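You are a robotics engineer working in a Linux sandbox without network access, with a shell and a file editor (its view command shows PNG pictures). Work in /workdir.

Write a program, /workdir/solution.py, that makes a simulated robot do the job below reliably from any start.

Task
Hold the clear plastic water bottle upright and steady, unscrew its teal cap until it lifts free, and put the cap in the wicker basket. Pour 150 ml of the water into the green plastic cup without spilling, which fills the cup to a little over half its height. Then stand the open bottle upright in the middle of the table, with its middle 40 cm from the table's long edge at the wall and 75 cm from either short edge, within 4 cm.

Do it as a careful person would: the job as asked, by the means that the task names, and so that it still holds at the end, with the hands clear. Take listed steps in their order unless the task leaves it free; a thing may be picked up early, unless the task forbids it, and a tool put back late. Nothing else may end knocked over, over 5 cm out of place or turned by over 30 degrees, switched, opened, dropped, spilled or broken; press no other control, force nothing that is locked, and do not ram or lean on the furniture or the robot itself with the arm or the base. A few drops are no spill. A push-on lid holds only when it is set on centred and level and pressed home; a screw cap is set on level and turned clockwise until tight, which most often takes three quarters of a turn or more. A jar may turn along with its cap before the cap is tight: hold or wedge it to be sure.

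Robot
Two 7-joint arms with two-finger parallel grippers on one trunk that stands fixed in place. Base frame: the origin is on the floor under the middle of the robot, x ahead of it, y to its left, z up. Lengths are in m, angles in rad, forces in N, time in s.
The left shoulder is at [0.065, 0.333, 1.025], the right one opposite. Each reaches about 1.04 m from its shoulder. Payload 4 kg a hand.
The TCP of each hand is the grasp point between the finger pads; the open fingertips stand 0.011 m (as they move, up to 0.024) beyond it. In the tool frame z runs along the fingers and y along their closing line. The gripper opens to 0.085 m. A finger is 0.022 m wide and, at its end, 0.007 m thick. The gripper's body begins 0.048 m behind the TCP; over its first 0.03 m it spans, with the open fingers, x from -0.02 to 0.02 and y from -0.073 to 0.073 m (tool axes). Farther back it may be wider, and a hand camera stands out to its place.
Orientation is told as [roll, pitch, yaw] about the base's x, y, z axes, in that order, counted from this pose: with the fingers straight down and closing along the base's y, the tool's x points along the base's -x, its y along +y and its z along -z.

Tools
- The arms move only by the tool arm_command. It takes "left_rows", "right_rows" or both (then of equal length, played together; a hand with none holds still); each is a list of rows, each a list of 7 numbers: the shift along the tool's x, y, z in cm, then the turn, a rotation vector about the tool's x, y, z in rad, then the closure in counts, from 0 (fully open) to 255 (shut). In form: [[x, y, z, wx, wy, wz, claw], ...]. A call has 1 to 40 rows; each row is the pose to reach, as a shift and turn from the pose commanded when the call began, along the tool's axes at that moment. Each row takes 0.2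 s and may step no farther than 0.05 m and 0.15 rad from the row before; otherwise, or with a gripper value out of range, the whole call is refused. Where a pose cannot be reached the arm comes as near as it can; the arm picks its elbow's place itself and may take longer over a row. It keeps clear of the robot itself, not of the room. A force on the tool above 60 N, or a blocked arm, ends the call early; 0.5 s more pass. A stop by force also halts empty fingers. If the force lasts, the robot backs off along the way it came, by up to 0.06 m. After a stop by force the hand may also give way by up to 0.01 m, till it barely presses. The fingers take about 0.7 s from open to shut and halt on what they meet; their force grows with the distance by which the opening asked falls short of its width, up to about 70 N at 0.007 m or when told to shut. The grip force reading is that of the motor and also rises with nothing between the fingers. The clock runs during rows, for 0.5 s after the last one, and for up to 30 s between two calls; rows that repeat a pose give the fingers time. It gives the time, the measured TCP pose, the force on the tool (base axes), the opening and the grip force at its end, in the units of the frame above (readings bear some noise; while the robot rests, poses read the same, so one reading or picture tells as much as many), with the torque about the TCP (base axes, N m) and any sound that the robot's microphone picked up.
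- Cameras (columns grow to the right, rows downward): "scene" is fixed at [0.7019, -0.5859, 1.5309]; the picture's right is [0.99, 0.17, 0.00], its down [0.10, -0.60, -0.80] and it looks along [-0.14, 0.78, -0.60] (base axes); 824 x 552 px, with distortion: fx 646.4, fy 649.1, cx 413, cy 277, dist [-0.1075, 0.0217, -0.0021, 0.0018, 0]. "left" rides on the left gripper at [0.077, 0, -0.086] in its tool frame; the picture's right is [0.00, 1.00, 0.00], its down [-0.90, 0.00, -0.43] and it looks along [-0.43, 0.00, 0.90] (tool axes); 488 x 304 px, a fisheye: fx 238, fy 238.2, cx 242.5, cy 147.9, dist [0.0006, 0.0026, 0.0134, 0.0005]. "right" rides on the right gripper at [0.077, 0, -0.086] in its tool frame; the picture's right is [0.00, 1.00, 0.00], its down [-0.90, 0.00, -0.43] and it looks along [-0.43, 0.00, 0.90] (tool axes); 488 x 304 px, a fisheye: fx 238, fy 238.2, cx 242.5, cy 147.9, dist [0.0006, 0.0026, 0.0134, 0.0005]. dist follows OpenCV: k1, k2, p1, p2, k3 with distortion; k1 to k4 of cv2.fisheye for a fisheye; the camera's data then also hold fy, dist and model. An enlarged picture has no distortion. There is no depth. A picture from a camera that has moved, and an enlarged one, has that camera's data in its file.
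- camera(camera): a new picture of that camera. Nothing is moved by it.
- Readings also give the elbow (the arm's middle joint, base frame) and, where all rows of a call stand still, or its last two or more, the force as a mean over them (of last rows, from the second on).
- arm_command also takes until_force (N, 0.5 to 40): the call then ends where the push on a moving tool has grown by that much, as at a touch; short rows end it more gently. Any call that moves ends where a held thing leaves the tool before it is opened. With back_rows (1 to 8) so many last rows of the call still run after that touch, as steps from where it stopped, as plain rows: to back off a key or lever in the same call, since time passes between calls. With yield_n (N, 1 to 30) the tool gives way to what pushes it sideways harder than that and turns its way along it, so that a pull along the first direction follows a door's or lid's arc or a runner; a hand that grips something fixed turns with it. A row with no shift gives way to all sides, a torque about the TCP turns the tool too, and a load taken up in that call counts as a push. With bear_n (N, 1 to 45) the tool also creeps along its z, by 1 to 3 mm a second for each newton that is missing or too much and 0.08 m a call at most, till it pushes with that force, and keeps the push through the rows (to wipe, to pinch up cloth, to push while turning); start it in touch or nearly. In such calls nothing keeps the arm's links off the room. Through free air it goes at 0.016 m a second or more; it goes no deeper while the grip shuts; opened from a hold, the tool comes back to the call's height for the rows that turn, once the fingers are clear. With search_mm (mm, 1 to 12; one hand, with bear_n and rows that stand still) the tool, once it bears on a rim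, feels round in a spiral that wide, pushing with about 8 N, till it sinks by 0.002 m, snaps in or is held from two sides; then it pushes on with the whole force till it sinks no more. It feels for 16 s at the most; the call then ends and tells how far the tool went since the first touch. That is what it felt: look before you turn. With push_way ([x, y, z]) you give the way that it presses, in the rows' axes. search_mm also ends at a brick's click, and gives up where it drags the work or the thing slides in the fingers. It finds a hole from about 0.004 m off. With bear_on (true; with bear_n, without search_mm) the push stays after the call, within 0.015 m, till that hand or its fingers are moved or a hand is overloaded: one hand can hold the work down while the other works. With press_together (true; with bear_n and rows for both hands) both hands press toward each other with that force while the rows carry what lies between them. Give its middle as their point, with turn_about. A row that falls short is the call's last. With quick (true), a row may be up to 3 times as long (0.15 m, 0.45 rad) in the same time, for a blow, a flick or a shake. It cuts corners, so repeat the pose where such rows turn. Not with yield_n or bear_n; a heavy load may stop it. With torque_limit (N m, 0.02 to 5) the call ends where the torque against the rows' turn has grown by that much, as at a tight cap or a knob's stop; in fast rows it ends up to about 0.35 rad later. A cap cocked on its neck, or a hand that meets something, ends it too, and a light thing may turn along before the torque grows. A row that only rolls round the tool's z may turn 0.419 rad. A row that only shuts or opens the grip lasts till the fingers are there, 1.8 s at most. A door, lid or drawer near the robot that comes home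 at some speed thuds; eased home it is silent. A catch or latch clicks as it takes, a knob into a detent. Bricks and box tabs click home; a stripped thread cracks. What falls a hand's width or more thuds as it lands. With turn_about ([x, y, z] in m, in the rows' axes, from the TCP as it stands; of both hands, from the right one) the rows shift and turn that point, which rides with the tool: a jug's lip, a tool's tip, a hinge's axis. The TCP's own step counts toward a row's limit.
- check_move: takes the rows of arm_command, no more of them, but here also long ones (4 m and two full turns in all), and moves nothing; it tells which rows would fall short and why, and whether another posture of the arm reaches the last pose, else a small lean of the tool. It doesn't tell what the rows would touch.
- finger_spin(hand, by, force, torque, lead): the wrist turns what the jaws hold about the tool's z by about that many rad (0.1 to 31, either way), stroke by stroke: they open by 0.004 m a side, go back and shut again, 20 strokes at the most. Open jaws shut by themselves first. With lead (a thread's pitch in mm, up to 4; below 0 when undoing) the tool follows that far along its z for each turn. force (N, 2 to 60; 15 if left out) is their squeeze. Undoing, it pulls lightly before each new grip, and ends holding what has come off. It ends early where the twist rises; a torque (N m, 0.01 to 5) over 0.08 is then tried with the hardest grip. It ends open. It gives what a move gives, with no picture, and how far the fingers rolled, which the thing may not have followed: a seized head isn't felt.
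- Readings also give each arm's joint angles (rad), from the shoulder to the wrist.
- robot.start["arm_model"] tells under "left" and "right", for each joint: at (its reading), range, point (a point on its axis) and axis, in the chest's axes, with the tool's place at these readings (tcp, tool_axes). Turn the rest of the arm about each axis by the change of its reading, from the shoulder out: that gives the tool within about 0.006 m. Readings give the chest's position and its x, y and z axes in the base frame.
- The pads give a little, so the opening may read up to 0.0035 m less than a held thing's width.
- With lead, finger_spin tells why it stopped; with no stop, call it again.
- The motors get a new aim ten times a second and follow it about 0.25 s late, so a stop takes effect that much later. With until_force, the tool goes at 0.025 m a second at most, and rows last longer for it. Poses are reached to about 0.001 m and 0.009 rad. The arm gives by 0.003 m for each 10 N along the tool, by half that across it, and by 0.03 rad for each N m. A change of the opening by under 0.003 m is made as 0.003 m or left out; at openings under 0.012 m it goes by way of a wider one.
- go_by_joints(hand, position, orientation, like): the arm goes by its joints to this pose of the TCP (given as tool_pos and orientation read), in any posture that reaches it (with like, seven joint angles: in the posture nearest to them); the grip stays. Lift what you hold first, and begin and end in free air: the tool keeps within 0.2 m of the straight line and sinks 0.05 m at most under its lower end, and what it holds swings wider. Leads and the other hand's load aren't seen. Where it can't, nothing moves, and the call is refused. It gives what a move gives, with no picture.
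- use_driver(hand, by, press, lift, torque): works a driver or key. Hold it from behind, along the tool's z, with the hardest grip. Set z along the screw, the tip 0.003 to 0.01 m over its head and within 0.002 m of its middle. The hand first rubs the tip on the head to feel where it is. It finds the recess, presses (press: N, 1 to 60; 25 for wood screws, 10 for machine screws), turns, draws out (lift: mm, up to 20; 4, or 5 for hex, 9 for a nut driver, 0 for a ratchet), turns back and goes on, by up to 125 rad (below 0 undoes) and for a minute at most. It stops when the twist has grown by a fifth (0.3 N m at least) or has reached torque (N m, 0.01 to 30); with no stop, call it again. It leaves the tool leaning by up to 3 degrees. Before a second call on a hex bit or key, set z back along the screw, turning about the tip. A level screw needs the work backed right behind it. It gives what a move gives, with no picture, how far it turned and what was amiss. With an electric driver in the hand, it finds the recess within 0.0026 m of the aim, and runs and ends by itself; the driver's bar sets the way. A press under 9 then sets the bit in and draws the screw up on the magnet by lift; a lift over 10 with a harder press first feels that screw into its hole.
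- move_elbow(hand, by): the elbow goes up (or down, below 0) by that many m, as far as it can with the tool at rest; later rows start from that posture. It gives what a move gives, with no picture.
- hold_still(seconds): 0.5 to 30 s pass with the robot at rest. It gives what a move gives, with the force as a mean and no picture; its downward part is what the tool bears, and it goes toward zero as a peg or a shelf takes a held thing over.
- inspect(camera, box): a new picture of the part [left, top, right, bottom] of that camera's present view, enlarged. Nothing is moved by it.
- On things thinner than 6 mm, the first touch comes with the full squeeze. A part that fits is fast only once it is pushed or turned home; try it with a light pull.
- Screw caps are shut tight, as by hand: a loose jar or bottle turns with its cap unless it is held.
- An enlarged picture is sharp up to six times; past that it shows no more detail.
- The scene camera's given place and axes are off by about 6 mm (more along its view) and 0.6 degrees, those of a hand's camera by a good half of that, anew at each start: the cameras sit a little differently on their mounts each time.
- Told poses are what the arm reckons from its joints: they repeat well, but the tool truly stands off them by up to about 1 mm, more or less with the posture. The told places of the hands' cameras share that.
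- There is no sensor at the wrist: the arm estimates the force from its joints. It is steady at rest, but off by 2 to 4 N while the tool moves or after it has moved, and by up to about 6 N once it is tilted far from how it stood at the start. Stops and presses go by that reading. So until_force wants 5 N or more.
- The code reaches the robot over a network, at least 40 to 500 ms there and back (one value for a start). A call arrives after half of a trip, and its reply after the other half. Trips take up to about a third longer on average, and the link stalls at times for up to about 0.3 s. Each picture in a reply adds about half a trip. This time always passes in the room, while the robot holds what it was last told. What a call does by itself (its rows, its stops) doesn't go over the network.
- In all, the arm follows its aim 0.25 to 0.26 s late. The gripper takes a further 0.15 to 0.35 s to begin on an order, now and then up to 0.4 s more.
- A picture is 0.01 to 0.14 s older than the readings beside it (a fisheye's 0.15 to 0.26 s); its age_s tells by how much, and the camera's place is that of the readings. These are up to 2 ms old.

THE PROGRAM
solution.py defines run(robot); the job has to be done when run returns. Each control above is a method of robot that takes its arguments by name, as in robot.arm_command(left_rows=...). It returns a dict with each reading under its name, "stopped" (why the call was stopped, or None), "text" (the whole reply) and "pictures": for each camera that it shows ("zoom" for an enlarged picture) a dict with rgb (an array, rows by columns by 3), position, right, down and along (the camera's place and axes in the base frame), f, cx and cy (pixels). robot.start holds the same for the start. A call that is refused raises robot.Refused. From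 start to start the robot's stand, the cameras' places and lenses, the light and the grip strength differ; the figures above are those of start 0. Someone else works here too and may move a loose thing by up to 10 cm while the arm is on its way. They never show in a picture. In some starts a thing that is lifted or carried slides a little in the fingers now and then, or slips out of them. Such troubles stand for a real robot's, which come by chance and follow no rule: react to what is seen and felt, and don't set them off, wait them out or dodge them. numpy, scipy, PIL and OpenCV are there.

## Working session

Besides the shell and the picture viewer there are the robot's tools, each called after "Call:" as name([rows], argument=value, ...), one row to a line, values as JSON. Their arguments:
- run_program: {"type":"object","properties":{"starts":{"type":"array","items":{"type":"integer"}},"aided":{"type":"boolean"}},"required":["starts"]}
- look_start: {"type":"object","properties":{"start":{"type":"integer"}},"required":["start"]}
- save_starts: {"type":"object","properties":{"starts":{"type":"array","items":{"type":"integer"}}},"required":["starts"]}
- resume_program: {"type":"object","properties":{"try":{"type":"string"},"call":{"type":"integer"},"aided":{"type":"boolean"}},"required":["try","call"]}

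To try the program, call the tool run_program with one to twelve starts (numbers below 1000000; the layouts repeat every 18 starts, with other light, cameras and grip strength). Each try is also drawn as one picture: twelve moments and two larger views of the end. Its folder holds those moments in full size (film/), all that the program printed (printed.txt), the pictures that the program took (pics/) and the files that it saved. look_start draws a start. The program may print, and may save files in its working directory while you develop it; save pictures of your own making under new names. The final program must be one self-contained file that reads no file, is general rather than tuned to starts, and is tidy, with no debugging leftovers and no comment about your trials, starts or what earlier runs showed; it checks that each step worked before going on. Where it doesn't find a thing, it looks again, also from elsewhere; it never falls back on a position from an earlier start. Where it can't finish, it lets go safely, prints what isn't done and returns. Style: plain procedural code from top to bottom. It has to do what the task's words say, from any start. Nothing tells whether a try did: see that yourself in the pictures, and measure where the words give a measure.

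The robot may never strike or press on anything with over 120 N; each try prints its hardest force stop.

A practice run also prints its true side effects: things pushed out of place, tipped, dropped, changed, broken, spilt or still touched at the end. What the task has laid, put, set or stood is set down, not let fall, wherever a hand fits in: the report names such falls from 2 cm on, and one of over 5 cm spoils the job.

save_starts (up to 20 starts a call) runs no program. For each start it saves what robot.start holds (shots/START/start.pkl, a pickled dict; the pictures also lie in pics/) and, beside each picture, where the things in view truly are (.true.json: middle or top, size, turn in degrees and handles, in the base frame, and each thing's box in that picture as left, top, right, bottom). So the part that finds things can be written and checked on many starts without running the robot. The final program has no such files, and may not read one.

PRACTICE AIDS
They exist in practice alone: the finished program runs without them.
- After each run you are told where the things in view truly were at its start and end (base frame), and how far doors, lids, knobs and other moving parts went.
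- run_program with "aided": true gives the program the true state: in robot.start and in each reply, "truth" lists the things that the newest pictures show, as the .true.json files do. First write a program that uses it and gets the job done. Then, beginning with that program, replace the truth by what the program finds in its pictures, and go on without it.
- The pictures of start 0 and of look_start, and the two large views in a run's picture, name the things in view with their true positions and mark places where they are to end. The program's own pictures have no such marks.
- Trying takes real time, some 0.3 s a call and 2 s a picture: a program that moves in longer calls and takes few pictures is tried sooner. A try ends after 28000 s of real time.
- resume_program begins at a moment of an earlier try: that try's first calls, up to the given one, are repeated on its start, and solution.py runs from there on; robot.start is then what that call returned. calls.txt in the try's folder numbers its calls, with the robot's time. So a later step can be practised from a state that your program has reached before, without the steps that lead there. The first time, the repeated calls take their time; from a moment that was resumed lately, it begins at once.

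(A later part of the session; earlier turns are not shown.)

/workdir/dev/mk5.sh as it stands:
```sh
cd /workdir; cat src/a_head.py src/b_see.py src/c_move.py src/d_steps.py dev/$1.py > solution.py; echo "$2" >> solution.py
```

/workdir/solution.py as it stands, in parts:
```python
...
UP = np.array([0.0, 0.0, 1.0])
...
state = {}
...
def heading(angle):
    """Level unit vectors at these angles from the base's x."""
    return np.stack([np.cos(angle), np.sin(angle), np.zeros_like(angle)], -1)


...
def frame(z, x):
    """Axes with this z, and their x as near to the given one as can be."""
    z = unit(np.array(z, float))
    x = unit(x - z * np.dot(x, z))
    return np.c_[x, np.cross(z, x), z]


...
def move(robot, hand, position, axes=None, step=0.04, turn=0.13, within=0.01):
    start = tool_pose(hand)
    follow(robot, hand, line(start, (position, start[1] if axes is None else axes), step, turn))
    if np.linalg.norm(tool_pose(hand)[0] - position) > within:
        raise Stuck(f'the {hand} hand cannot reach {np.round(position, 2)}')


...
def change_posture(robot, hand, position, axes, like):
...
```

Call:
run_program(starts=[18,12], aided=true)

```text
start 18: the program ran to its end; ended at 103 s after 68 calls; force stops 0; side effects: none; picture: runs/034_start18/film.png
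truly, at the start (base frame, m): water bottle middle [0.67, 0.12, 0.906], turned -90.0 degrees; plastic cup middle [0.67, -0.08, 0.84], turned -90.0 degrees; wooden table top [0.85, 0.15, 0.79], turned -90.0 degrees; bottle cap middle [0.67, 0.12, 1.018], turned -90.0 degrees
truly, at the end (base frame, m): water bottle middle [0.671, 0.12, 0.906], turned -89.0 degrees; plastic cup middle [0.67, -0.08, 0.84], turned -90.0 degrees; wooden table top [0.85, 0.15, 0.79], turned -90.0 degrees; bottle cap middle [0.671, 0.12, 1.018], turned -89.0 degrees; wicker basket middle [0.65, 0.4, 0.845], turned 0.0 degrees; bottle cap middle [1.111, 0.176, 0.94], turned -87.0 degrees; lotion bottle middle [1.109, 0.057, 0.884], turned -88.0 degrees; bottle cap middle [1.109, 0.057, 0.975], turned -88.0 degrees; powder bottle middle [1.111, 0.176, 0.863], turned -87.0 degrees
174 68 2.4/0/F0>2.4/0/F0 ([0.67, 0.12, 0.906], 0, -90.0)
171 68 2.4/0/F3>2.4/0/F3 ([0.67, 0.12, 0.906], 0, -90.0)
168 68 2.4/0/F1>2.4/1/F1 ([0.67, 0.12, 0.906], 0, -90.0)
165 68 2.8/4/F0>2.8/4/F0 ([0.67, 0.12, 0.906], 0, -90.0)
162 68 3.6/8/F2>3.6/8/F2 ([0.67, 0.12, 0.906], 0, -90.0)
159 68 3.6/8/F1>3.6/9/F1 ([0.67, 0.12, 0.906], 0, -90.0)
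156 68 3.6/8/F1>3.6/8/F1 ([0.67, 0.12, 0.906], 0, -89.0)
153 68 3.6/8/F2>3.6/9/F2 ([0.67, 0.119, 0.906], 0, -89.0)
150 68 3.6/8/F2>3.6/8/F2 ([0.67, 0.119, 0.906], 0, -89.0)
147 68 3.6/8/F2>3.6/8/F2 ([0.671, 0.119, 0.906], 0, -89.0)
144 68 3.6/8/F1>3.6/8/F1 ([0.671, 0.119, 0.906], 0, -89.0)
141 68 3.2/8/F1>3.2/8/F1 ([0.671, 0.12, 0.906], 0, -89.0)
138 68 3.6/8/F-1>3.6/8/F-1 ([0.671, 0.12, 0.906], 0, -89.0)
135 68 3.6/7/F1>3.2/7/F2 ([0.671, 0.12, 0.906], 0, -89.0)
132 68 3.2/7/F2>3.2/8/F2 ([0.671, 0.12, 0.906], 0, -89.0)
129 68 3.6/7/F0>3.6/7/F0 ([0.671, 0.12, 0.906], 0, -89.0)

start 12: the program ran to its end; ended at 112 s after 68 calls; force stops 0; side effects: none; picture: runs/034_start12/film.png
truly, at the start (base frame, m): water bottle middle [0.67, 0.07, 0.906], turned -90.0 degrees; plastic cup middle [0.67, -0.13, 0.84], turned -90.0 degrees; wooden table top [0.85, 0.1, 0.79], turned -90.0 degrees; bottle cap middle [0.67, 0.07, 1.018], turned -90.0 degrees; wicker basket middle [0.65, 0.35, 0.845], turned 0.0 degrees
truly, at the end (base frame, m): water bottle middle [0.671, 0.069, 0.906], turned -89.0 degrees; plastic cup middle [0.67, -0.13, 0.84], turned -90.0 degrees; wooden table top [0.85, 0.1, 0.79], turned -90.0 degrees; bottle cap middle [0.671, 0.069, 1.018], turned -89.0 degrees; wicker basket middle [0.65, 0.35, 0.845], turned 0.0 degrees; bottle cap middle [1.111, 0.126, 0.94], turned -87.0 degrees; lotion bottle middle [1.109, 0.007, 0.884], turned -88.0 degrees; bottle cap middle [1.109, 0.007, 0.975], turned -88.0 degrees; powder bottle middle [1.111, 0.126, 0.863], turned -87.0 degrees
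174 68 2.4/0/F-1>2.4/0/F-1 ([0.67, 0.07, 0.906], 0, -90.0)
171 68 2.4/0/F-0>2.4/0/F-0 ([0.67, 0.07, 0.906], 0, -90.0)
168 68 2.4/2/F-1>2.4/2/F-0 ([0.67, 0.07, 0.906], 0, -90.0)
165 68 3.7/8/F-1>3.7/8/F-1 ([0.67, 0.07, 0.906], 0, -90.0)
162 68 3.7/8/F1>3.7/8/F1 ([0.67, 0.07, 0.906], 0, -90.0)
159 68 3.7/8/F-1>3.7/9/F-0 ([0.67, 0.07, 0.906], 0, -90.0)
156 68 3.7/8/F-1>3.7/7/F-1 ([0.67, 0.07, 0.906], 0, -89.0)
153 68 3.7/8/F-0>3.7/8/F-0 ([0.67, 0.07, 0.906], 0, -89.0)
150 68 3.7/8/F-0>3.7/8/F-0 ([0.671, 0.07, 0.906], 0, -89.0)
147 68 3.7/8/F-1>3.7/8/F-1 ([0.671, 0.07, 0.906], 0, -89.0)
144 68 3.7/7/F-1>3.7/8/F-1 ([0.671, 0.07, 0.906], 0, -89.0)
141 68 3.7/7/F-1>3.7/8/F-1 ([0.671, 0.07, 0.906], 0, -89.0)
138 68 3.7/7/F-0>3.7/7/F0 ([0.671, 0.07, 0.906], 0, -89.0)
135 68 3.7/8/F0>3.7/8/F0 ([0.671, 0.069, 0.906], 0, -89.0)
132 68 3.7/7/F-2>3.7/7/F-2 ([0.671, 0.069, 0.906], 0, -89.0)
129 68 3.7/7/F-1>3.7/7/F-0 ([0.671, 0.069, 0.906], 0, -89.0)
```

```bash
cd /workdir; sh dev/mk5.sh x6 "N=3; YAW=0.3; PLAN=[(z, 76) for z in range(168, 130, -3)]"; python3 -m py_compile solution.py && echo ok
```

```text
ok
```

Call:
run_program(starts=[18,12,13], aided=true)

```text
start 18: the program ran to its end; ended at 50 s after 27 calls; force stops 0; side effects: water bottle broken; water bottle is still touched; picture: runs/035_start18/film.png
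truly, at the start (base frame, m): water bottle middle [0.67, 0.12, 0.906], turned -90.0 degrees; plastic cup middle [0.67, -0.08, 0.84], turned -90.0 degrees; wooden table top [0.85, 0.15, 0.79], turned -90.0 degrees; bottle cap middle [0.67, 0.12, 1.018], turned -90.0 degrees
truly, at the end (base frame, m): water bottle middle [0.671, 0.119, 0.906], turned -88.0 degrees; plastic cup middle [0.67, -0.08, 0.84], turned -90.0 degrees; wooden table top [0.85, 0.15, 0.79], turned -90.0 degrees; bottle cap middle [0.671, 0.119, 1.018], turned -88.0 degrees; wicker basket middle [0.65, 0.4, 0.845], turned 0.0 degrees; bottle cap middle [1.109, 0.057, 0.975], turned -88.0 degrees; bottle cap middle [1.111, 0.176, 0.94], turned -87.0 degrees
168 76 -0.5/0/F1S>-0.5/0/F1 0.5/0/F1>0.5/0/F1 0.5/0/F1>0.5/0/F1 ([0.671, 0.119, 0.906], 0, -88.0)
165 76 0.5/2/F-0>0.5/0/F-0 0.5/1/F-1>0.5/1/F-1 0.5/1/F-1>0.5/1/F-1 ([0.671, 0.119, 0.906], 0, -88.0)
162 76 -0.5/0/F0CRACKS>-0.5/2/F0 ([0.671, 0.119, 0.906], 0, -88.0)

start 12: the program ran to its end; ended at 21 s after 7 calls; force stops 0; side effects: water bottle broken; picture: runs/035_start12/film.png
truly, at the start (base frame, m): water bottle middle [0.67, 0.07, 0.906], turned -90.0 degrees; plastic cup middle [0.67, -0.13, 0.84], turned -90.0 degrees; wooden table top [0.85, 0.1, 0.79], turned -90.0 degrees; bottle cap middle [0.67, 0.07, 1.018], turned -90.0 degrees; wicker basket middle [0.65, 0.35, 0.845], turned 0.0 degrees
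truly, at the end (base frame, m): water bottle middle [0.67, 0.07, 0.906], turned -89.0 degrees; plastic cup middle [0.67, -0.13, 0.84], turned -90.0 degrees; wooden table top [0.85, 0.1, 0.79], turned -90.0 degrees; bottle cap middle [0.67, 0.07, 1.018], turned -89.0 degrees; wicker basket middle [0.65, 0.35, 0.845], turned 0.0 degrees; bottle cap middle [1.109, 0.007, 0.975], turned -88.0 degrees
168 76 -0.3/0/F-1CRACKS>-0.3/0/F-1 ([0.67, 0.07, 0.906], 0, -89.0)

start 13: the program ran to its end; ended at 20 s after 7 calls; force stops 0; side effects: water bottle broken; picture: runs/035_start13/film.png
truly, at the start (base frame, m): water bottle middle [0.62, 0.07, 0.906], turned -90.0 degrees; plastic cup middle [0.62, -0.13, 0.84], turned -90.0 degrees; wooden table top [0.8, 0.1, 0.79], turned -90.0 degrees; bottle cap middle [0.62, 0.07, 1.018], turned -90.0 degrees
truly, at the end (base frame, m): water bottle middle [0.62, 0.07, 0.906], turned -89.0 degrees; plastic cup middle [0.62, -0.13, 0.84], turned -90.0 degrees; wooden table top [0.8, 0.1, 0.79], turned -90.0 degrees; bottle cap middle [0.62, 0.07, 1.018], turned -89.0 degrees; wicker basket middle [0.6, 0.35, 0.845], turned 0.0 degrees; bottle cap middle [1.059, 0.007, 0.975], turned -88.0 degrees; bottle cap middle [1.061, 0.126, 0.94], turned -87.0 degrees
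168 76 0.8/0/F0CRACKS>0.8/0/F1 ([0.62, 0.07, 0.906], 0, -89.0)
```

```bash
cd /workdir; cat > dev/x7.py <<'EOF'

def run(robot):
    def go(claws, wiggle=0.0):
        r = robot.arm_command(right_rows=[[wiggle * (i + 1) / len(claws), 0, 0, 0, 0, 0, c] for i, c in enumerate(claws)])
        t = state.get('t', 0); state['t'] = r['time_s']
        return f"{r['right_gripper_width'] * 1000 - 60:.1f}[{r['time_s'] - t:.1f}]"
    for claws, w in PLAN:
        o = []
        for i in range(4):
            go([0, 0], -w)
            o.append(go(claws, w) + '>' + go([claws[-1]] * 2))
        print(claws, w, ' '.join(o))
EOF
sh dev/mk5.sh x7 "PLAN=[([68,68],0),([74,74],0),([74,68],0),([74,68],0.4),([74,74,68],0),([74,74,68],0.6),([74,74,74,68],0.8),([74,74,74,74,74,68],1.2),([74,72,70,68],0.8),([75,69],0.4),([73,67],0.4)]"; python3 -m py_compile solution.py && echo ok
```

```text
ok
```

Call:
run_program(starts=[18,2], aided=true)

```text
start 18: the program ran to its end; ended at 191 s after 132 calls; force stops 0; side effects: none; picture: runs/036_start18/film.png
truly, at the start (base frame, m): water bottle middle [0.67, 0.12, 0.906], turned -90.0 degrees; plastic cup middle [0.67, -0.08, 0.84], turned -90.0 degrees; wooden table top [0.85, 0.15, 0.79], turned -90.0 degrees; bottle cap middle [0.67, 0.12, 1.018], turned -90.0 degrees
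truly, at the end (base frame, m): water bottle middle [0.67, 0.12, 0.906], turned -90.0 degrees; plastic cup middle [0.67, -0.08, 0.84], turned -90.0 degrees; wooden table top [0.85, 0.15, 0.79], turned -90.0 degrees; bottle cap middle [0.67, 0.12, 1.018], turned -90.0 degrees
[68, 68] 0 2.4[1.5]>2.4[1.1] 2.4[1.8]>2.4[1.1] 2.4[1.7]>2.4[1.2] 2.4[1.9]>2.4[1.2]
[74, 74] 0 0.1[1.8]>0.1[1.1] 0.1[1.7]>0.1[1.1] 0.1[1.7]>0.1[1.1] 0.1[1.5]>0.1[1.1]
[74, 68] 0 3.2[2.1]>3.2[1.1] 3.2[2.0]>3.2[1.2] 3.2[2.3]>3.2[1.1] 3.2[2.0]>3.2[1.1]
[74, 68] 0.4 2.0[1.6]>2.0[1.2] 2.0[1.6]>2.0[1.2] 2.0[1.6]>2.0[1.1] 2.0[1.6]>2.0[1.1]
[74, 74, 68] 0 3.2[2.5]>3.2[1.1] 3.2[2.2]>3.2[1.2] 3.2[2.2]>3.2[1.1] 3.2[2.4]>3.2[1.1]
[74, 74, 68] 0.6 2.4[1.8]>2.4[1.1] 2.8[1.8]>2.8[1.1] 2.8[1.8]>2.8[1.1] 2.4[1.8]>2.4[1.1]
[74, 74, 74, 68] 0.8 2.4[2.1]>2.4[1.1] 2.8[2.0]>2.8[1.2] 0.8[1.5]>0.8[1.2] 0.8[1.5]>0.8[1.2]
[74, 74, 74, 74, 74, 68] 1.2 0.8[1.9]>0.8[1.2] 0.8[1.9]>0.8[1.2] 0.8[1.9]>0.8[1.2] 0.8[1.9]>0.8[1.1]
[74, 72, 70, 68] 0.8 1.6[1.5]>1.6[1.1] 1.2[1.5]>1.2[1.1] 1.2[1.6]>1.2[1.1] 1.2[1.6]>1.2[1.1]
[75, 69] 0.4 2.4[1.6]>2.4[1.2] 2.4[1.6]>2.4[1.1] 2.4[1.6]>2.4[1.1] 2.4[1.6]>2.4[1.1]
[73, 67] 0.4 3.2[1.7]>3.2[1.1] 3.2[1.7]>3.2[1.1] 3.2[1.6]>3.2[1.2] 3.2[1.6]>3.2[1.2]

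start 2: the program ran to its end; ended at 177 s after 132 calls; force stops 0; side effects: none; picture: runs/036_start2/film.png
truly, at the start (base frame, m): water bottle middle [0.67, 0.07, 0.906], turned -90.0 degrees; plastic cup middle [0.67, -0.13, 0.84], turned -90.0 degrees; wooden table top [0.85, 0.1, 0.79], turned -90.0 degrees; bottle cap middle [0.67, 0.07, 1.018], turned -90.0 degrees; wicker basket middle [0.65, 0.35, 0.845], turned 0.0 degrees
truly, at the end (base frame, m): water bottle middle [0.67, 0.07, 0.906], turned -90.0 degrees; plastic cup middle [0.67, -0.13, 0.84], turned -90.0 degrees; wooden table top [0.85, 0.1, 0.79], turned -90.0 degrees; bottle cap middle [0.67, 0.07, 1.018], turned -90.0 degrees; wicker basket middle [0.65, 0.35, 0.845], turned 0.0 degrees
[68, 68] 0 2.3[1.3]>2.3[1.0] 2.0[1.5]>2.0[1.0] 2.0[1.5]>2.0[1.0] 2.0[1.3]>2.0[1.0]
[74, 74] 0 0.1[1.5]>0.1[1.0] 0.1[1.5]>0.1[1.0] 0.1[1.3]>0.1[1.0] 0.1[1.5]>0.1[1.0]
[74, 68] 0 3.2[1.8]>3.2[1.0] 3.2[2.0]>3.2[1.0] 3.2[2.1]>3.2[1.0] 3.2[2.1]>3.2[1.0]
[74, 68] 0.4 2.0[1.5]>2.0[1.0] 2.0[1.5]>2.0[1.0] 2.0[1.5]>2.0[1.0] 2.0[1.5]>2.0[1.0]
[74, 74, 68] 0 3.2[2.1]>3.2[1.0] 3.2[2.3]>3.2[1.0] 3.2[2.3]>3.2[1.0] 3.2[2.1]>3.2[1.0]
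[74, 74, 68] 0.6 2.0[1.7]>2.0[1.0] 2.3[1.7]>2.3[1.0] 2.0[1.7]>2.0[1.0] 2.3[1.7]>2.3[1.0]
[74, 74, 74, 68] 0.8 3.2[2.0]>3.2[1.0] 2.3[1.9]>2.3[1.0] 3.2[2.1]>3.2[1.0] 3.2[2.2]>3.2[1.0]
[74, 74, 74, 74, 74, 68] 1.2 3.2[2.3]>3.2[1.0] 3.2[2.3]>3.2[1.0] 3.2[2.2]>3.2[1.0] 3.2[2.3]>3.2[1.0]
[74, 72, 70, 68] 0.8 1.1[1.3]>1.1[1.0] 1.1[1.4]>1.1[1.0] 1.1[1.4]>1.1[1.0] 2.3[1.3]>2.3[1.0]
[75, 69] 0.4 2.3[1.5]>2.3[1.0] 2.3[1.4]>2.3[1.0] 2.3[1.4]>2.3[1.0] 2.3[1.4]>2.3[1.0]
[73, 67] 0.4 3.2[1.4]>3.2[1.0] 3.2[1.4]>3.2[1.0] 3.2[1.4]>3.2[1.0] 3.2[1.4]>3.2[1.0]
```

```bash
cd /workdir; cat > dev/x8.py <<'EOF'

def run(robot):
    k = int(open('/workdir/dev/counter').read()); open('/workdir/dev/counter', 'w').write(str(k + 1))
    T = {t['name']: t for t in robot.start['truth']}
    b = np.array(T['water bottle']['centre']); b[2] = 0.79
    state.update(claw={'left': 0, 'right': 0}, mount={}, table=np.array([0.85, 0.1, 0.79]), reading=robot.start)
    along = heading(YAW); axes = frame(along, UP)
    change_posture(robot, 'right', [0.49, 0.0, 0.79 + 0.37], frame(heading(0.2), UP), like=[0.6, 0.4, -0.4, 2.4, -0.6, -1.4, 0.3])
    move(robot, 'right', b - 0.09 * along + 0.3 * UP, axes)
    move(robot, 'right', b - 0.09 * along + 0.1 * UP, axes)
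    move(robot, 'right', b + 0.1 * UP, axes, step=0.015)
    def go(claws, w=0):
        r = robot.arm_command(right_rows=[[0, 0, w * (i + 1) / len(claws), 0, 0, 0, c] for i, c in enumerate(claws)])
        return f"{r['right_gripper_width'] * 1000 - 60:.1f}/{r['right_gripper_force']:.0f}" + ('CRACK' if 'crack' in r['text'] else '') + ('S' if r['stopped'] else '')
    for name, calls in [list(PLAN.items())[k % len(PLAN)]]:
        out = []
        for i in range(N):
            o = [go(*c) for c in calls]
            o.append(go([calls[-1][0][-1]] * 3)); out.append(o[-2] + '>' + o[-1] + ('(CRACK)' if 'CRACK' in ''.join(o[:-1]) else ''))
            if 'CRACK' in out[-1]: break
        print(name, ' '.join(out))
EOF
echo 0 > dev/counter; sh dev/mk5.sh x8 "N=12; YAW=0.3; PLAN={'a': [([0,0],0), ([0],-0.4), ([74,72,70,68], 0.4)]}"; python3 -m py_compile solution.py && echo ok
```

```text
ok
```

Call:
run_program(starts=[18,12,13,2], aided=true)

```text
start 18: the program ran to its end; ended at 82 s after 52 calls; force stops 0; side effects: water bottle is still touched; picture: runs/037_start18/film.png
truly, at the start (base frame, m): water bottle middle [0.67, 0.12, 0.906], turned -90.0 degrees; plastic cup middle [0.67, -0.08, 0.84], turned -90.0 degrees; wooden table top [0.85, 0.15, 0.79], turned -90.0 degrees; bottle cap middle [0.67, 0.12, 1.018], turned -90.0 degrees
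truly, at the end (base frame, m): water bottle middle [0.698, 0.128, 0.907], turned -88.0 degrees; plastic cup middle [0.67, -0.08, 0.84], turned -90.0 degrees; wooden table top [0.85, 0.15, 0.79], turned -90.0 degrees; bottle cap middle [0.701, 0.129, 1.019], turned -88.0 degrees; wicker basket middle [0.65, 0.4, 0.845], turned 0.0 degrees; lotion bottle middle [1.109, 0.057, 0.884], turned -88.0 degrees; powder bottle middle [1.111, 0.176, 0.863], turned -87.0 degrees; bottle cap middle [1.111, 0.176, 0.94], turned -87.0 degrees
a 2.8/12>2.8/11 3.2/10>3.2/10 3.2/9>3.2/9 2.8/12>2.8/12 2.8/11>2.8/11 2.8/11>2.8/11 2.8/11>2.8/11 2.8/11>2.8/11 2.8/11>2.8/11 2.8/11>2.8/11 2.8/12>2.8/12 1.6/3>1.6/2

start 12: the program ran to its end; ended at 91 s after 52 calls; force stops 0; side effects: water bottle is still touched; picture: runs/037_start12/film.png
truly, at the start (base frame, m): water bottle middle [0.67, 0.07, 0.906], turned -90.0 degrees; plastic cup middle [0.67, -0.13, 0.84], turned -90.0 degrees; wooden table top [0.85, 0.1, 0.79], turned -90.0 degrees; bottle cap middle [0.67, 0.07, 1.018], turned -90.0 degrees; wicker basket middle [0.65, 0.35, 0.845], turned 0.0 degrees
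truly, at the end (base frame, m): water bottle middle [0.693, 0.076, 0.907], turned -87.0 degrees; plastic cup middle [0.67, -0.13, 0.84], turned -90.0 degrees; wooden table top [0.85, 0.1, 0.79], turned -90.0 degrees; bottle cap middle [0.694, 0.076, 1.019], turned -87.0 degrees; wicker basket middle [0.65, 0.35, 0.845], turned 0.0 degrees; lotion bottle middle [1.109, 0.007, 0.884], turned -88.0 degrees; powder bottle middle [1.111, 0.126, 0.863], turned -87.0 degrees; bottle cap middle [1.111, 0.126, 0.94], turned -87.0 degrees
a 3.2/12>3.2/11 3.7/10>3.7/9 3.2/11>3.2/12 3.7/9>3.7/8 3.2/10>3.2/11 3.7/9>3.7/9 3.2/10>3.2/11 3.7/7>3.7/7 3.2/10>3.2/11 3.2/9>3.2/8 3.2/11>3.2/10 2.9/14>2.9/14

start 13: the program ran to its end; ended at 81 s after 52 calls; force stops 0; side effects: water bottle is still touched; picture: runs/037_start13/film.png
truly, at the start (base frame, m): water bottle middle [0.62, 0.07, 0.906], turned -90.0 degrees; plastic cup middle [0.62, -0.13, 0.84], turned -90.0 degrees; wooden table top [0.8, 0.1, 0.79], turned -90.0 degrees; bottle cap middle [0.62, 0.07, 1.018], turned -90.0 degrees
truly, at the end (base frame, m): water bottle middle [0.642, 0.078, 0.907], turned -87.0 degrees; plastic cup middle [0.62, -0.13, 0.84], turned -90.0 degrees; wooden table top [0.8, 0.1, 0.79], turned -90.0 degrees; bottle cap middle [0.643, 0.078, 1.019], turned -87.0 degrees; wicker basket middle [0.6, 0.35, 0.845], turned 0.0 degrees; lotion bottle middle [1.059, 0.007, 0.884], turned -88.0 degrees; powder bottle middle [1.061, 0.126, 0.863], turned -87.0 degrees; bottle cap middle [1.061, 0.126, 0.94], turned -87.0 degrees
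a 2.8/11>2.8/11 2.8/10>2.8/10 2.8/10>2.8/11 2.8/11>2.8/11 3.2/9>3.2/9 3.6/8>3.6/8 3.2/11>3.2/11 3.2/11>3.2/11 3.2/9>3.2/8 2.8/11>2.8/11 2.0/17>2.0/16 3.6/9>3.6/9

start 2: the program ran to its end; ended at 73 s after 52 calls; force stops 0; side effects: water bottle is still touched; picture: runs/037_start2/film.png
truly, at the start (base frame, m): water bottle middle [0.67, 0.07, 0.906], turned -90.0 degrees; plastic cup middle [0.67, -0.13, 0.84], turned -90.0 degrees; wooden table top [0.85, 0.1, 0.79], turned -90.0 degrees; bottle cap middle [0.67, 0.07, 1.018], turned -90.0 degrees; wicker basket middle [0.65, 0.35, 0.845], turned 0.0 degrees
truly, at the end (base frame, m): water bottle middle [0.692, 0.077, 0.907], turned -88.0 degrees; plastic cup middle [0.67, -0.13, 0.84], turned -90.0 degrees; wooden table top [0.85, 0.1, 0.79], turned -90.0 degrees; bottle cap middle [0.694, 0.078, 1.019], turned -88.0 degrees; wicker basket middle [0.65, 0.35, 0.845], turned 0.0 degrees; lotion bottle middle [1.109, 0.007, 0.884], turned -88.0 degrees; powder bottle middle [1.111, 0.126, 0.863], turned -87.0 degrees; bottle cap middle [1.111, 0.126, 0.94], turned -87.0 degrees
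a 2.9/11>2.9/12 2.9/11>2.9/10 2.9/11>2.9/11 2.9/11>2.9/11 2.9/11>2.9/11 2.9/11>2.9/11 3.2/9>3.2/8 2.9/12>2.9/12 2.9/11>2.9/11 2.9/11>2.9/12 2.9/11>2.9/11 2.9/11>2.9/12
```

```bash
cd /workdir; cat > dev/x8.py <<'EOF'

def run(robot):
    T = {t['name']: t for t in robot.start['truth']}
    b = np.array(T['water bottle']['centre']); b[2] = 0.79
    state.update(claw={'left': 0, 'right': 0}, mount={}, table=np.array([0.85, 0.1, 0.79]), reading=robot.start)
    along = heading(YAW); axes = frame(along, UP)
    change_posture(robot, 'right', [0.49, 0.0, 0.79 + 0.37], frame(heading(0.2), UP), like=[0.6, 0.4, -0.4, 2.4, -0.6, -1.4, 0.3])
    move(robot, 'right', b - 0.09 * along + 0.3 * UP, axes)
    move(robot, 'right', b - 0.09 * along + 0.1 * UP, axes)
    move(robot, 'right', b + 0.1 * UP, axes, step=0.015)
    def go(claws, w=0):
        r = robot.arm_command(right_rows=[[-w * (i + 1) / len(claws), 0, 0, 0, 0, 0, c] for i, c in enumerate(claws)])
        t = state.get('t', 0); state['t'] = r['time_s']
        return f"{r['right_gripper_width'] * 1000 - 60:.1f}/{r['right_gripper_force']:.0f}" + ('CRACK' if 'crack' in r['text'] else '') + ('S' if r['stopped'] else ''), r['time_s'] - t
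    for claws, w in PLAN:
        out = []
        for i in range(N):
            o0, _ = go([0], -w)
            o, dt = go(claws, w)
            out.append(o + ('(CRACK)' if 'CRACK' in o0 else ''))
            if 'CRACK' in out[-1]: break
        print(claws, w, f'[{dt:.1f}]', ' '.join(out))
        if 'CRACK' in out[-1]: break
EOF
sh dev/mk5.sh x8 "N=6; YAW=0.3; PLAN=[([74,72,70,68],0.2),([73,73,70,68],0.2),([74,74,71,68],0.2),([73,73,68],0.15),([76,74,71,68],0.2),([73,73,73,68],0.2),([73,73,73,70,68],0.25),([73,73,70,68],0.04)]"; python3 -m py_compile solution.py && echo ok
```

```text
ok
```

Call:
run_program(starts=[18,12,13,2], aided=true)

```text
start 18: the program ran to its end; ended at 43 s after 18 calls; force stops 0; side effects: water bottle broken; picture: runs/038_start18/film.png
truly, at the start (base frame, m): water bottle middle [0.67, 0.12, 0.906], turned -90.0 degrees; plastic cup middle [0.67, -0.08, 0.84], turned -90.0 degrees; wooden table top [0.85, 0.15, 0.79], turned -90.0 degrees; bottle cap middle [0.67, 0.12, 1.018], turned -90.0 degrees
truly, at the end (base frame, m): water bottle middle [0.674, 0.12, 0.906], turned -89.0 degrees; plastic cup middle [0.67, -0.08, 0.84], turned -90.0 degrees; wooden table top [0.85, 0.15, 0.79], turned -90.0 degrees; bottle cap middle [0.674, 0.12, 1.018], turned -89.0 degrees; wicker basket middle [0.65, 0.4, 0.845], turned 0.0 degrees; lotion bottle middle [1.109, 0.057, 0.884], turned -88.0 degrees; powder bottle middle [1.111, 0.176, 0.863], turned -87.0 degrees; bottle cap middle [1.111, 0.176, 0.94], turned -87.0 degrees
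[74, 72, 70, 68] 0.2 [2.1] 2.4/16 2.4/15 2.4/15 2.4/15 1.6/21 2.4/14
[73, 73, 70, 68] 0.2 [4.1] 2.8/0CRACK

start 12: the program ran to its end; ended at 25 s after 8 calls; force stops 0; side effects: water bottle broken; picture: runs/038_start12/film.png
truly, at the start (base frame, m): water bottle middle [0.67, 0.07, 0.906], turned -90.0 degrees; plastic cup middle [0.67, -0.13, 0.84], turned -90.0 degrees; wooden table top [0.85, 0.1, 0.79], turned -90.0 degrees; bottle cap middle [0.67, 0.07, 1.018], turned -90.0 degrees; wicker basket middle [0.65, 0.35, 0.845], turned 0.0 degrees
truly, at the end (base frame, m): water bottle middle [0.673, 0.07, 0.906], turned -89.0 degrees; plastic cup middle [0.67, -0.13, 0.84], turned -90.0 degrees; wooden table top [0.85, 0.1, 0.79], turned -90.0 degrees; bottle cap middle [0.673, 0.07, 1.018], turned -89.0 degrees; wicker basket middle [0.65, 0.35, 0.845], turned 0.0 degrees; lotion bottle middle [1.109, 0.007, 0.884], turned -88.0 degrees; powder bottle middle [1.111, 0.126, 0.863], turned -87.0 degrees; bottle cap middle [1.111, 0.126, 0.94], turned -87.0 degrees
[74, 72, 70, 68] 0.2 [2.6] 3.7/6 2.9/0CRACK

start 13: the program ran to its end; ended at 48 s after 22 calls; force stops 0; side effects: water bottle broken; picture: runs/038_start13/film.png
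truly, at the start (base frame, m): water bottle middle [0.62, 0.07, 0.906], turned -90.0 degrees; plastic cup middle [0.62, -0.13, 0.84], turned -90.0 degrees; wooden table top [0.8, 0.1, 0.79], turned -90.0 degrees; bottle cap middle [0.62, 0.07, 1.018], turned -90.0 degrees
truly, at the end (base frame, m): water bottle middle [0.624, 0.072, 0.906], turned -88.0 degrees; plastic cup middle [0.62, -0.13, 0.84], turned -90.0 degrees; wooden table top [0.8, 0.1, 0.79], turned -90.0 degrees; bottle cap middle [0.624, 0.072, 1.018], turned -88.0 degrees; wicker basket middle [0.6, 0.35, 0.845], turned 0.0 degrees; lotion bottle middle [1.059, 0.007, 0.884], turned -88.0 degrees; powder bottle middle [1.061, 0.126, 0.863], turned -87.0 degrees; bottle cap middle [1.061, 0.126, 0.94], turned -87.0 degrees
[74, 72, 70, 68] 0.2 [2.0] 2.4/14 2.4/14 2.4/13 2.4/14 2.4/14 2.4/14
[73, 73, 70, 68] 0.2 [2.6] 2.0/9 1.2/14 2.0/0CRACK

start 2: the program ran to its end; ended at 48 s after 24 calls; force stops 0; side effects: water bottle broken; picture: runs/038_start2/film.png
truly, at the start (base frame, m): water bottle middle [0.67, 0.07, 0.906], turned -90.0 degrees; plastic cup middle [0.67, -0.13, 0.84], turned -90.0 degrees; wooden table top [0.85, 0.1, 0.79], turned -90.0 degrees; bottle cap middle [0.67, 0.07, 1.018], turned -90.0 degrees; wicker basket middle [0.65, 0.35, 0.845], turned 0.0 degrees
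truly, at the end (base frame, m): water bottle middle [0.674, 0.072, 0.906], turned -88.0 degrees; plastic cup middle [0.67, -0.13, 0.84], turned -90.0 degrees; wooden table top [0.85, 0.1, 0.79], turned -90.0 degrees; bottle cap middle [0.674, 0.072, 1.018], turned -88.0 degrees; wicker basket middle [0.65, 0.35, 0.845], turned 0.0 degrees; lotion bottle middle [1.109, 0.007, 0.884], turned -88.0 degrees; powder bottle middle [1.111, 0.126, 0.863], turned -87.0 degrees; bottle cap middle [1.111, 0.126, 0.94], turned -87.0 degrees
[74, 72, 70, 68] 0.2 [2.0] 2.3/15 2.3/15 2.3/15 2.9/10 2.3/14 2.3/15
[73, 73, 70, 68] 0.2 [2.3] 1.7/19 1.7/18 2.0/16 2.9/0CRACK
```

```bash
cd /workdir; sh dev/mk5.sh x8 "N=6; YAW=0.3; PLAN=[([74,72,70,68],0.6),([73,73,68],0.45),([73,73,70,68],0.6),([74,74,71,68],0.6),([76,74,71,68],0.6),([73,73,73,68],0.6),([73,73,73,70,68],0.75)]"; python3 -m py_compile solution.py && echo ok
```

```text
ok
```

Call:
run_program(starts=[18,12,13,2], aided=true)

```text
start 18: the program ran to its end; ended at 119 s after 68 calls; force stops 0; side effects: water bottle broken; water bottle is still touched; picture: runs/039_start18/film.png
truly, at the start (base frame, m): water bottle middle [0.67, 0.12, 0.906], turned -90.0 degrees; plastic cup middle [0.67, -0.08, 0.84], turned -90.0 degrees; wooden table top [0.85, 0.15, 0.79], turned -90.0 degrees; bottle cap middle [0.67, 0.12, 1.018], turned -90.0 degrees
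truly, at the end (base frame, m): water bottle middle [0.682, 0.123, 0.906], turned -88.0 degrees; plastic cup middle [0.67, -0.08, 0.84], turned -90.0 degrees; wooden table top [0.85, 0.15, 0.79], turned -90.0 degrees; bottle cap middle [0.682, 0.123, 1.018], turned -88.0 degrees; wicker basket middle [0.65, 0.4, 0.845], turned 0.0 degrees; lotion bottle middle [1.109, 0.057, 0.884], turned -88.0 degrees; powder bottle middle [1.111, 0.176, 0.863], turned -87.0 degrees; bottle cap middle [1.111, 0.176, 0.94], turned -87.0 degrees
[74, 72, 70, 68] 0.6 [1.5] 3.2/12 3.6/9 3.6/8 2.8/11 2.8/11 2.8/10
[73, 73, 68] 0.45 [1.8] 3.2/8 3.2/8 1.6/10 2.0/8 3.2/4 3.2/3
[73, 73, 70, 68] 0.6 [1.6] 2.4/8 2.4/8 2.4/8 3.6/3 2.4/8 2.4/8
[74, 74, 71, 68] 0.6 [2.0] 2.4/8 2.0/10 2.8/6 2.8/6 2.8/5 2.4/7
[76, 74, 71, 68] 0.6 [1.5] 2.8/7 2.8/5 2.8/6 2.4/8 2.8/5 2.4/8
[73, 73, 73, 68] 0.6 [2.2] 2.8/4 2.4/0CRACK

start 12: the program ran to its end; ended at 44 s after 20 calls; force stops 0; side effects: water bottle broken; picture: runs/039_start12/film.png
truly, at the start (base frame, m): water bottle middle [0.67, 0.07, 0.906], turned -90.0 degrees; plastic cup middle [0.67, -0.13, 0.84], turned -90.0 degrees; wooden table top [0.85, 0.1, 0.79], turned -90.0 degrees; bottle cap middle [0.67, 0.07, 1.018], turned -90.0 degrees; wicker basket middle [0.65, 0.35, 0.845], turned 0.0 degrees
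truly, at the end (base frame, m): water bottle middle [0.675, 0.07, 0.906], turned -88.0 degrees; plastic cup middle [0.67, -0.13, 0.84], turned -90.0 degrees; wooden table top [0.85, 0.1, 0.79], turned -90.0 degrees; bottle cap middle [0.675, 0.07, 1.018], turned -88.0 degrees; wicker basket middle [0.65, 0.35, 0.845], turned 0.0 degrees; lotion bottle middle [1.109, 0.007, 0.884], turned -88.0 degrees; powder bottle middle [1.111, 0.126, 0.863], turned -87.0 degrees; bottle cap middle [1.111, 0.126, 0.94], turned -87.0 degrees
[74, 72, 70, 68] 0.6 [2.2] 3.2/11 3.7/9 3.2/12 3.7/8 3.2/10 2.4/14
[73, 73, 68] 0.45 [2.2] 3.7/7 2.1/0CRACK

start 13: the program ran to its end; ended at 66 s after 36 calls; force stops 0; side effects: water bottle broken; picture: runs/039_start13/film.png
truly, at the start (base frame, m): water bottle middle [0.62, 0.07, 0.906], turned -90.0 degrees; plastic cup middle [0.62, -0.13, 0.84], turned -90.0 degrees; wooden table top [0.8, 0.1, 0.79], turned -90.0 degrees; bottle cap middle [0.62, 0.07, 1.018], turned -90.0 degrees
truly, at the end (base frame, m): water bottle middle [0.624, 0.073, 0.906], turned -87.0 degrees; plastic cup middle [0.62, -0.13, 0.84], turned -90.0 degrees; wooden table top [0.8, 0.1, 0.79], turned -90.0 degrees; bottle cap middle [0.624, 0.073, 1.018], turned -87.0 degrees; wicker basket middle [0.6, 0.35, 0.845], turned 0.0 degrees; lotion bottle middle [1.059, 0.007, 0.884], turned -88.0 degrees; powder bottle middle [1.061, 0.126, 0.863], turned -87.0 degrees; bottle cap middle [1.061, 0.126, 0.94], turned -87.0 degrees
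[74, 72, 70, 68] 0.6 [2.0] 2.8/11 2.8/9 2.8/10 2.8/10 3.6/8 2.8/10
[73, 73, 68] 0.45 [1.8] 3.6/6 3.6/7 3.6/7 9.6/2 3.6/7 3.6/7
[73, 73, 70, 68] 0.6 [2.2] 2.8/10 3.6/7 2.8/10 2.8/1CRACK

start 2: the program ran to its end; ended at 37 s after 20 calls; force stops 0; side effects: water bottle broken; picture: runs/039_start2/film.png
truly, at the start (base frame, m): water bottle middle [0.67, 0.07, 0.906], turned -90.0 degrees; plastic cup middle [0.67, -0.13, 0.84], turned -90.0 degrees; wooden table top [0.85, 0.1, 0.79], turned -90.0 degrees; bottle cap middle [0.67, 0.07, 1.018], turned -90.0 degrees; wicker basket middle [0.65, 0.35, 0.845], turned 0.0 degrees
truly, at the end (base frame, m): water bottle middle [0.672, 0.072, 0.906], turned -87.0 degrees; plastic cup middle [0.67, -0.13, 0.84], turned -90.0 degrees; wooden table top [0.85, 0.1, 0.79], turned -90.0 degrees; bottle cap middle [0.672, 0.072, 1.018], turned -87.0 degrees; wicker basket middle [0.65, 0.35, 0.845], turned 0.0 degrees; lotion bottle middle [1.109, 0.007, 0.884], turned -88.0 degrees; powder bottle middle [1.111, 0.126, 0.863], turned -87.0 degrees; bottle cap middle [1.111, 0.126, 0.94], turned -87.0 degrees
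[74, 72, 70, 68] 0.6 [1.3] 2.9/12 2.9/11 2.9/11 2.9/11 2.9/11 2.9/11
[73, 73, 68] 0.45 [1.8] 3.5/7 2.3/0CRACK
```

```bash
cd /workdir; sh dev/mk5.sh x8 "N=14; YAW=0.3; PLAN=[([74,72,70,68],0.6)]"; python3 -m py_compile solution.py && echo ok
```

```text
ok
```

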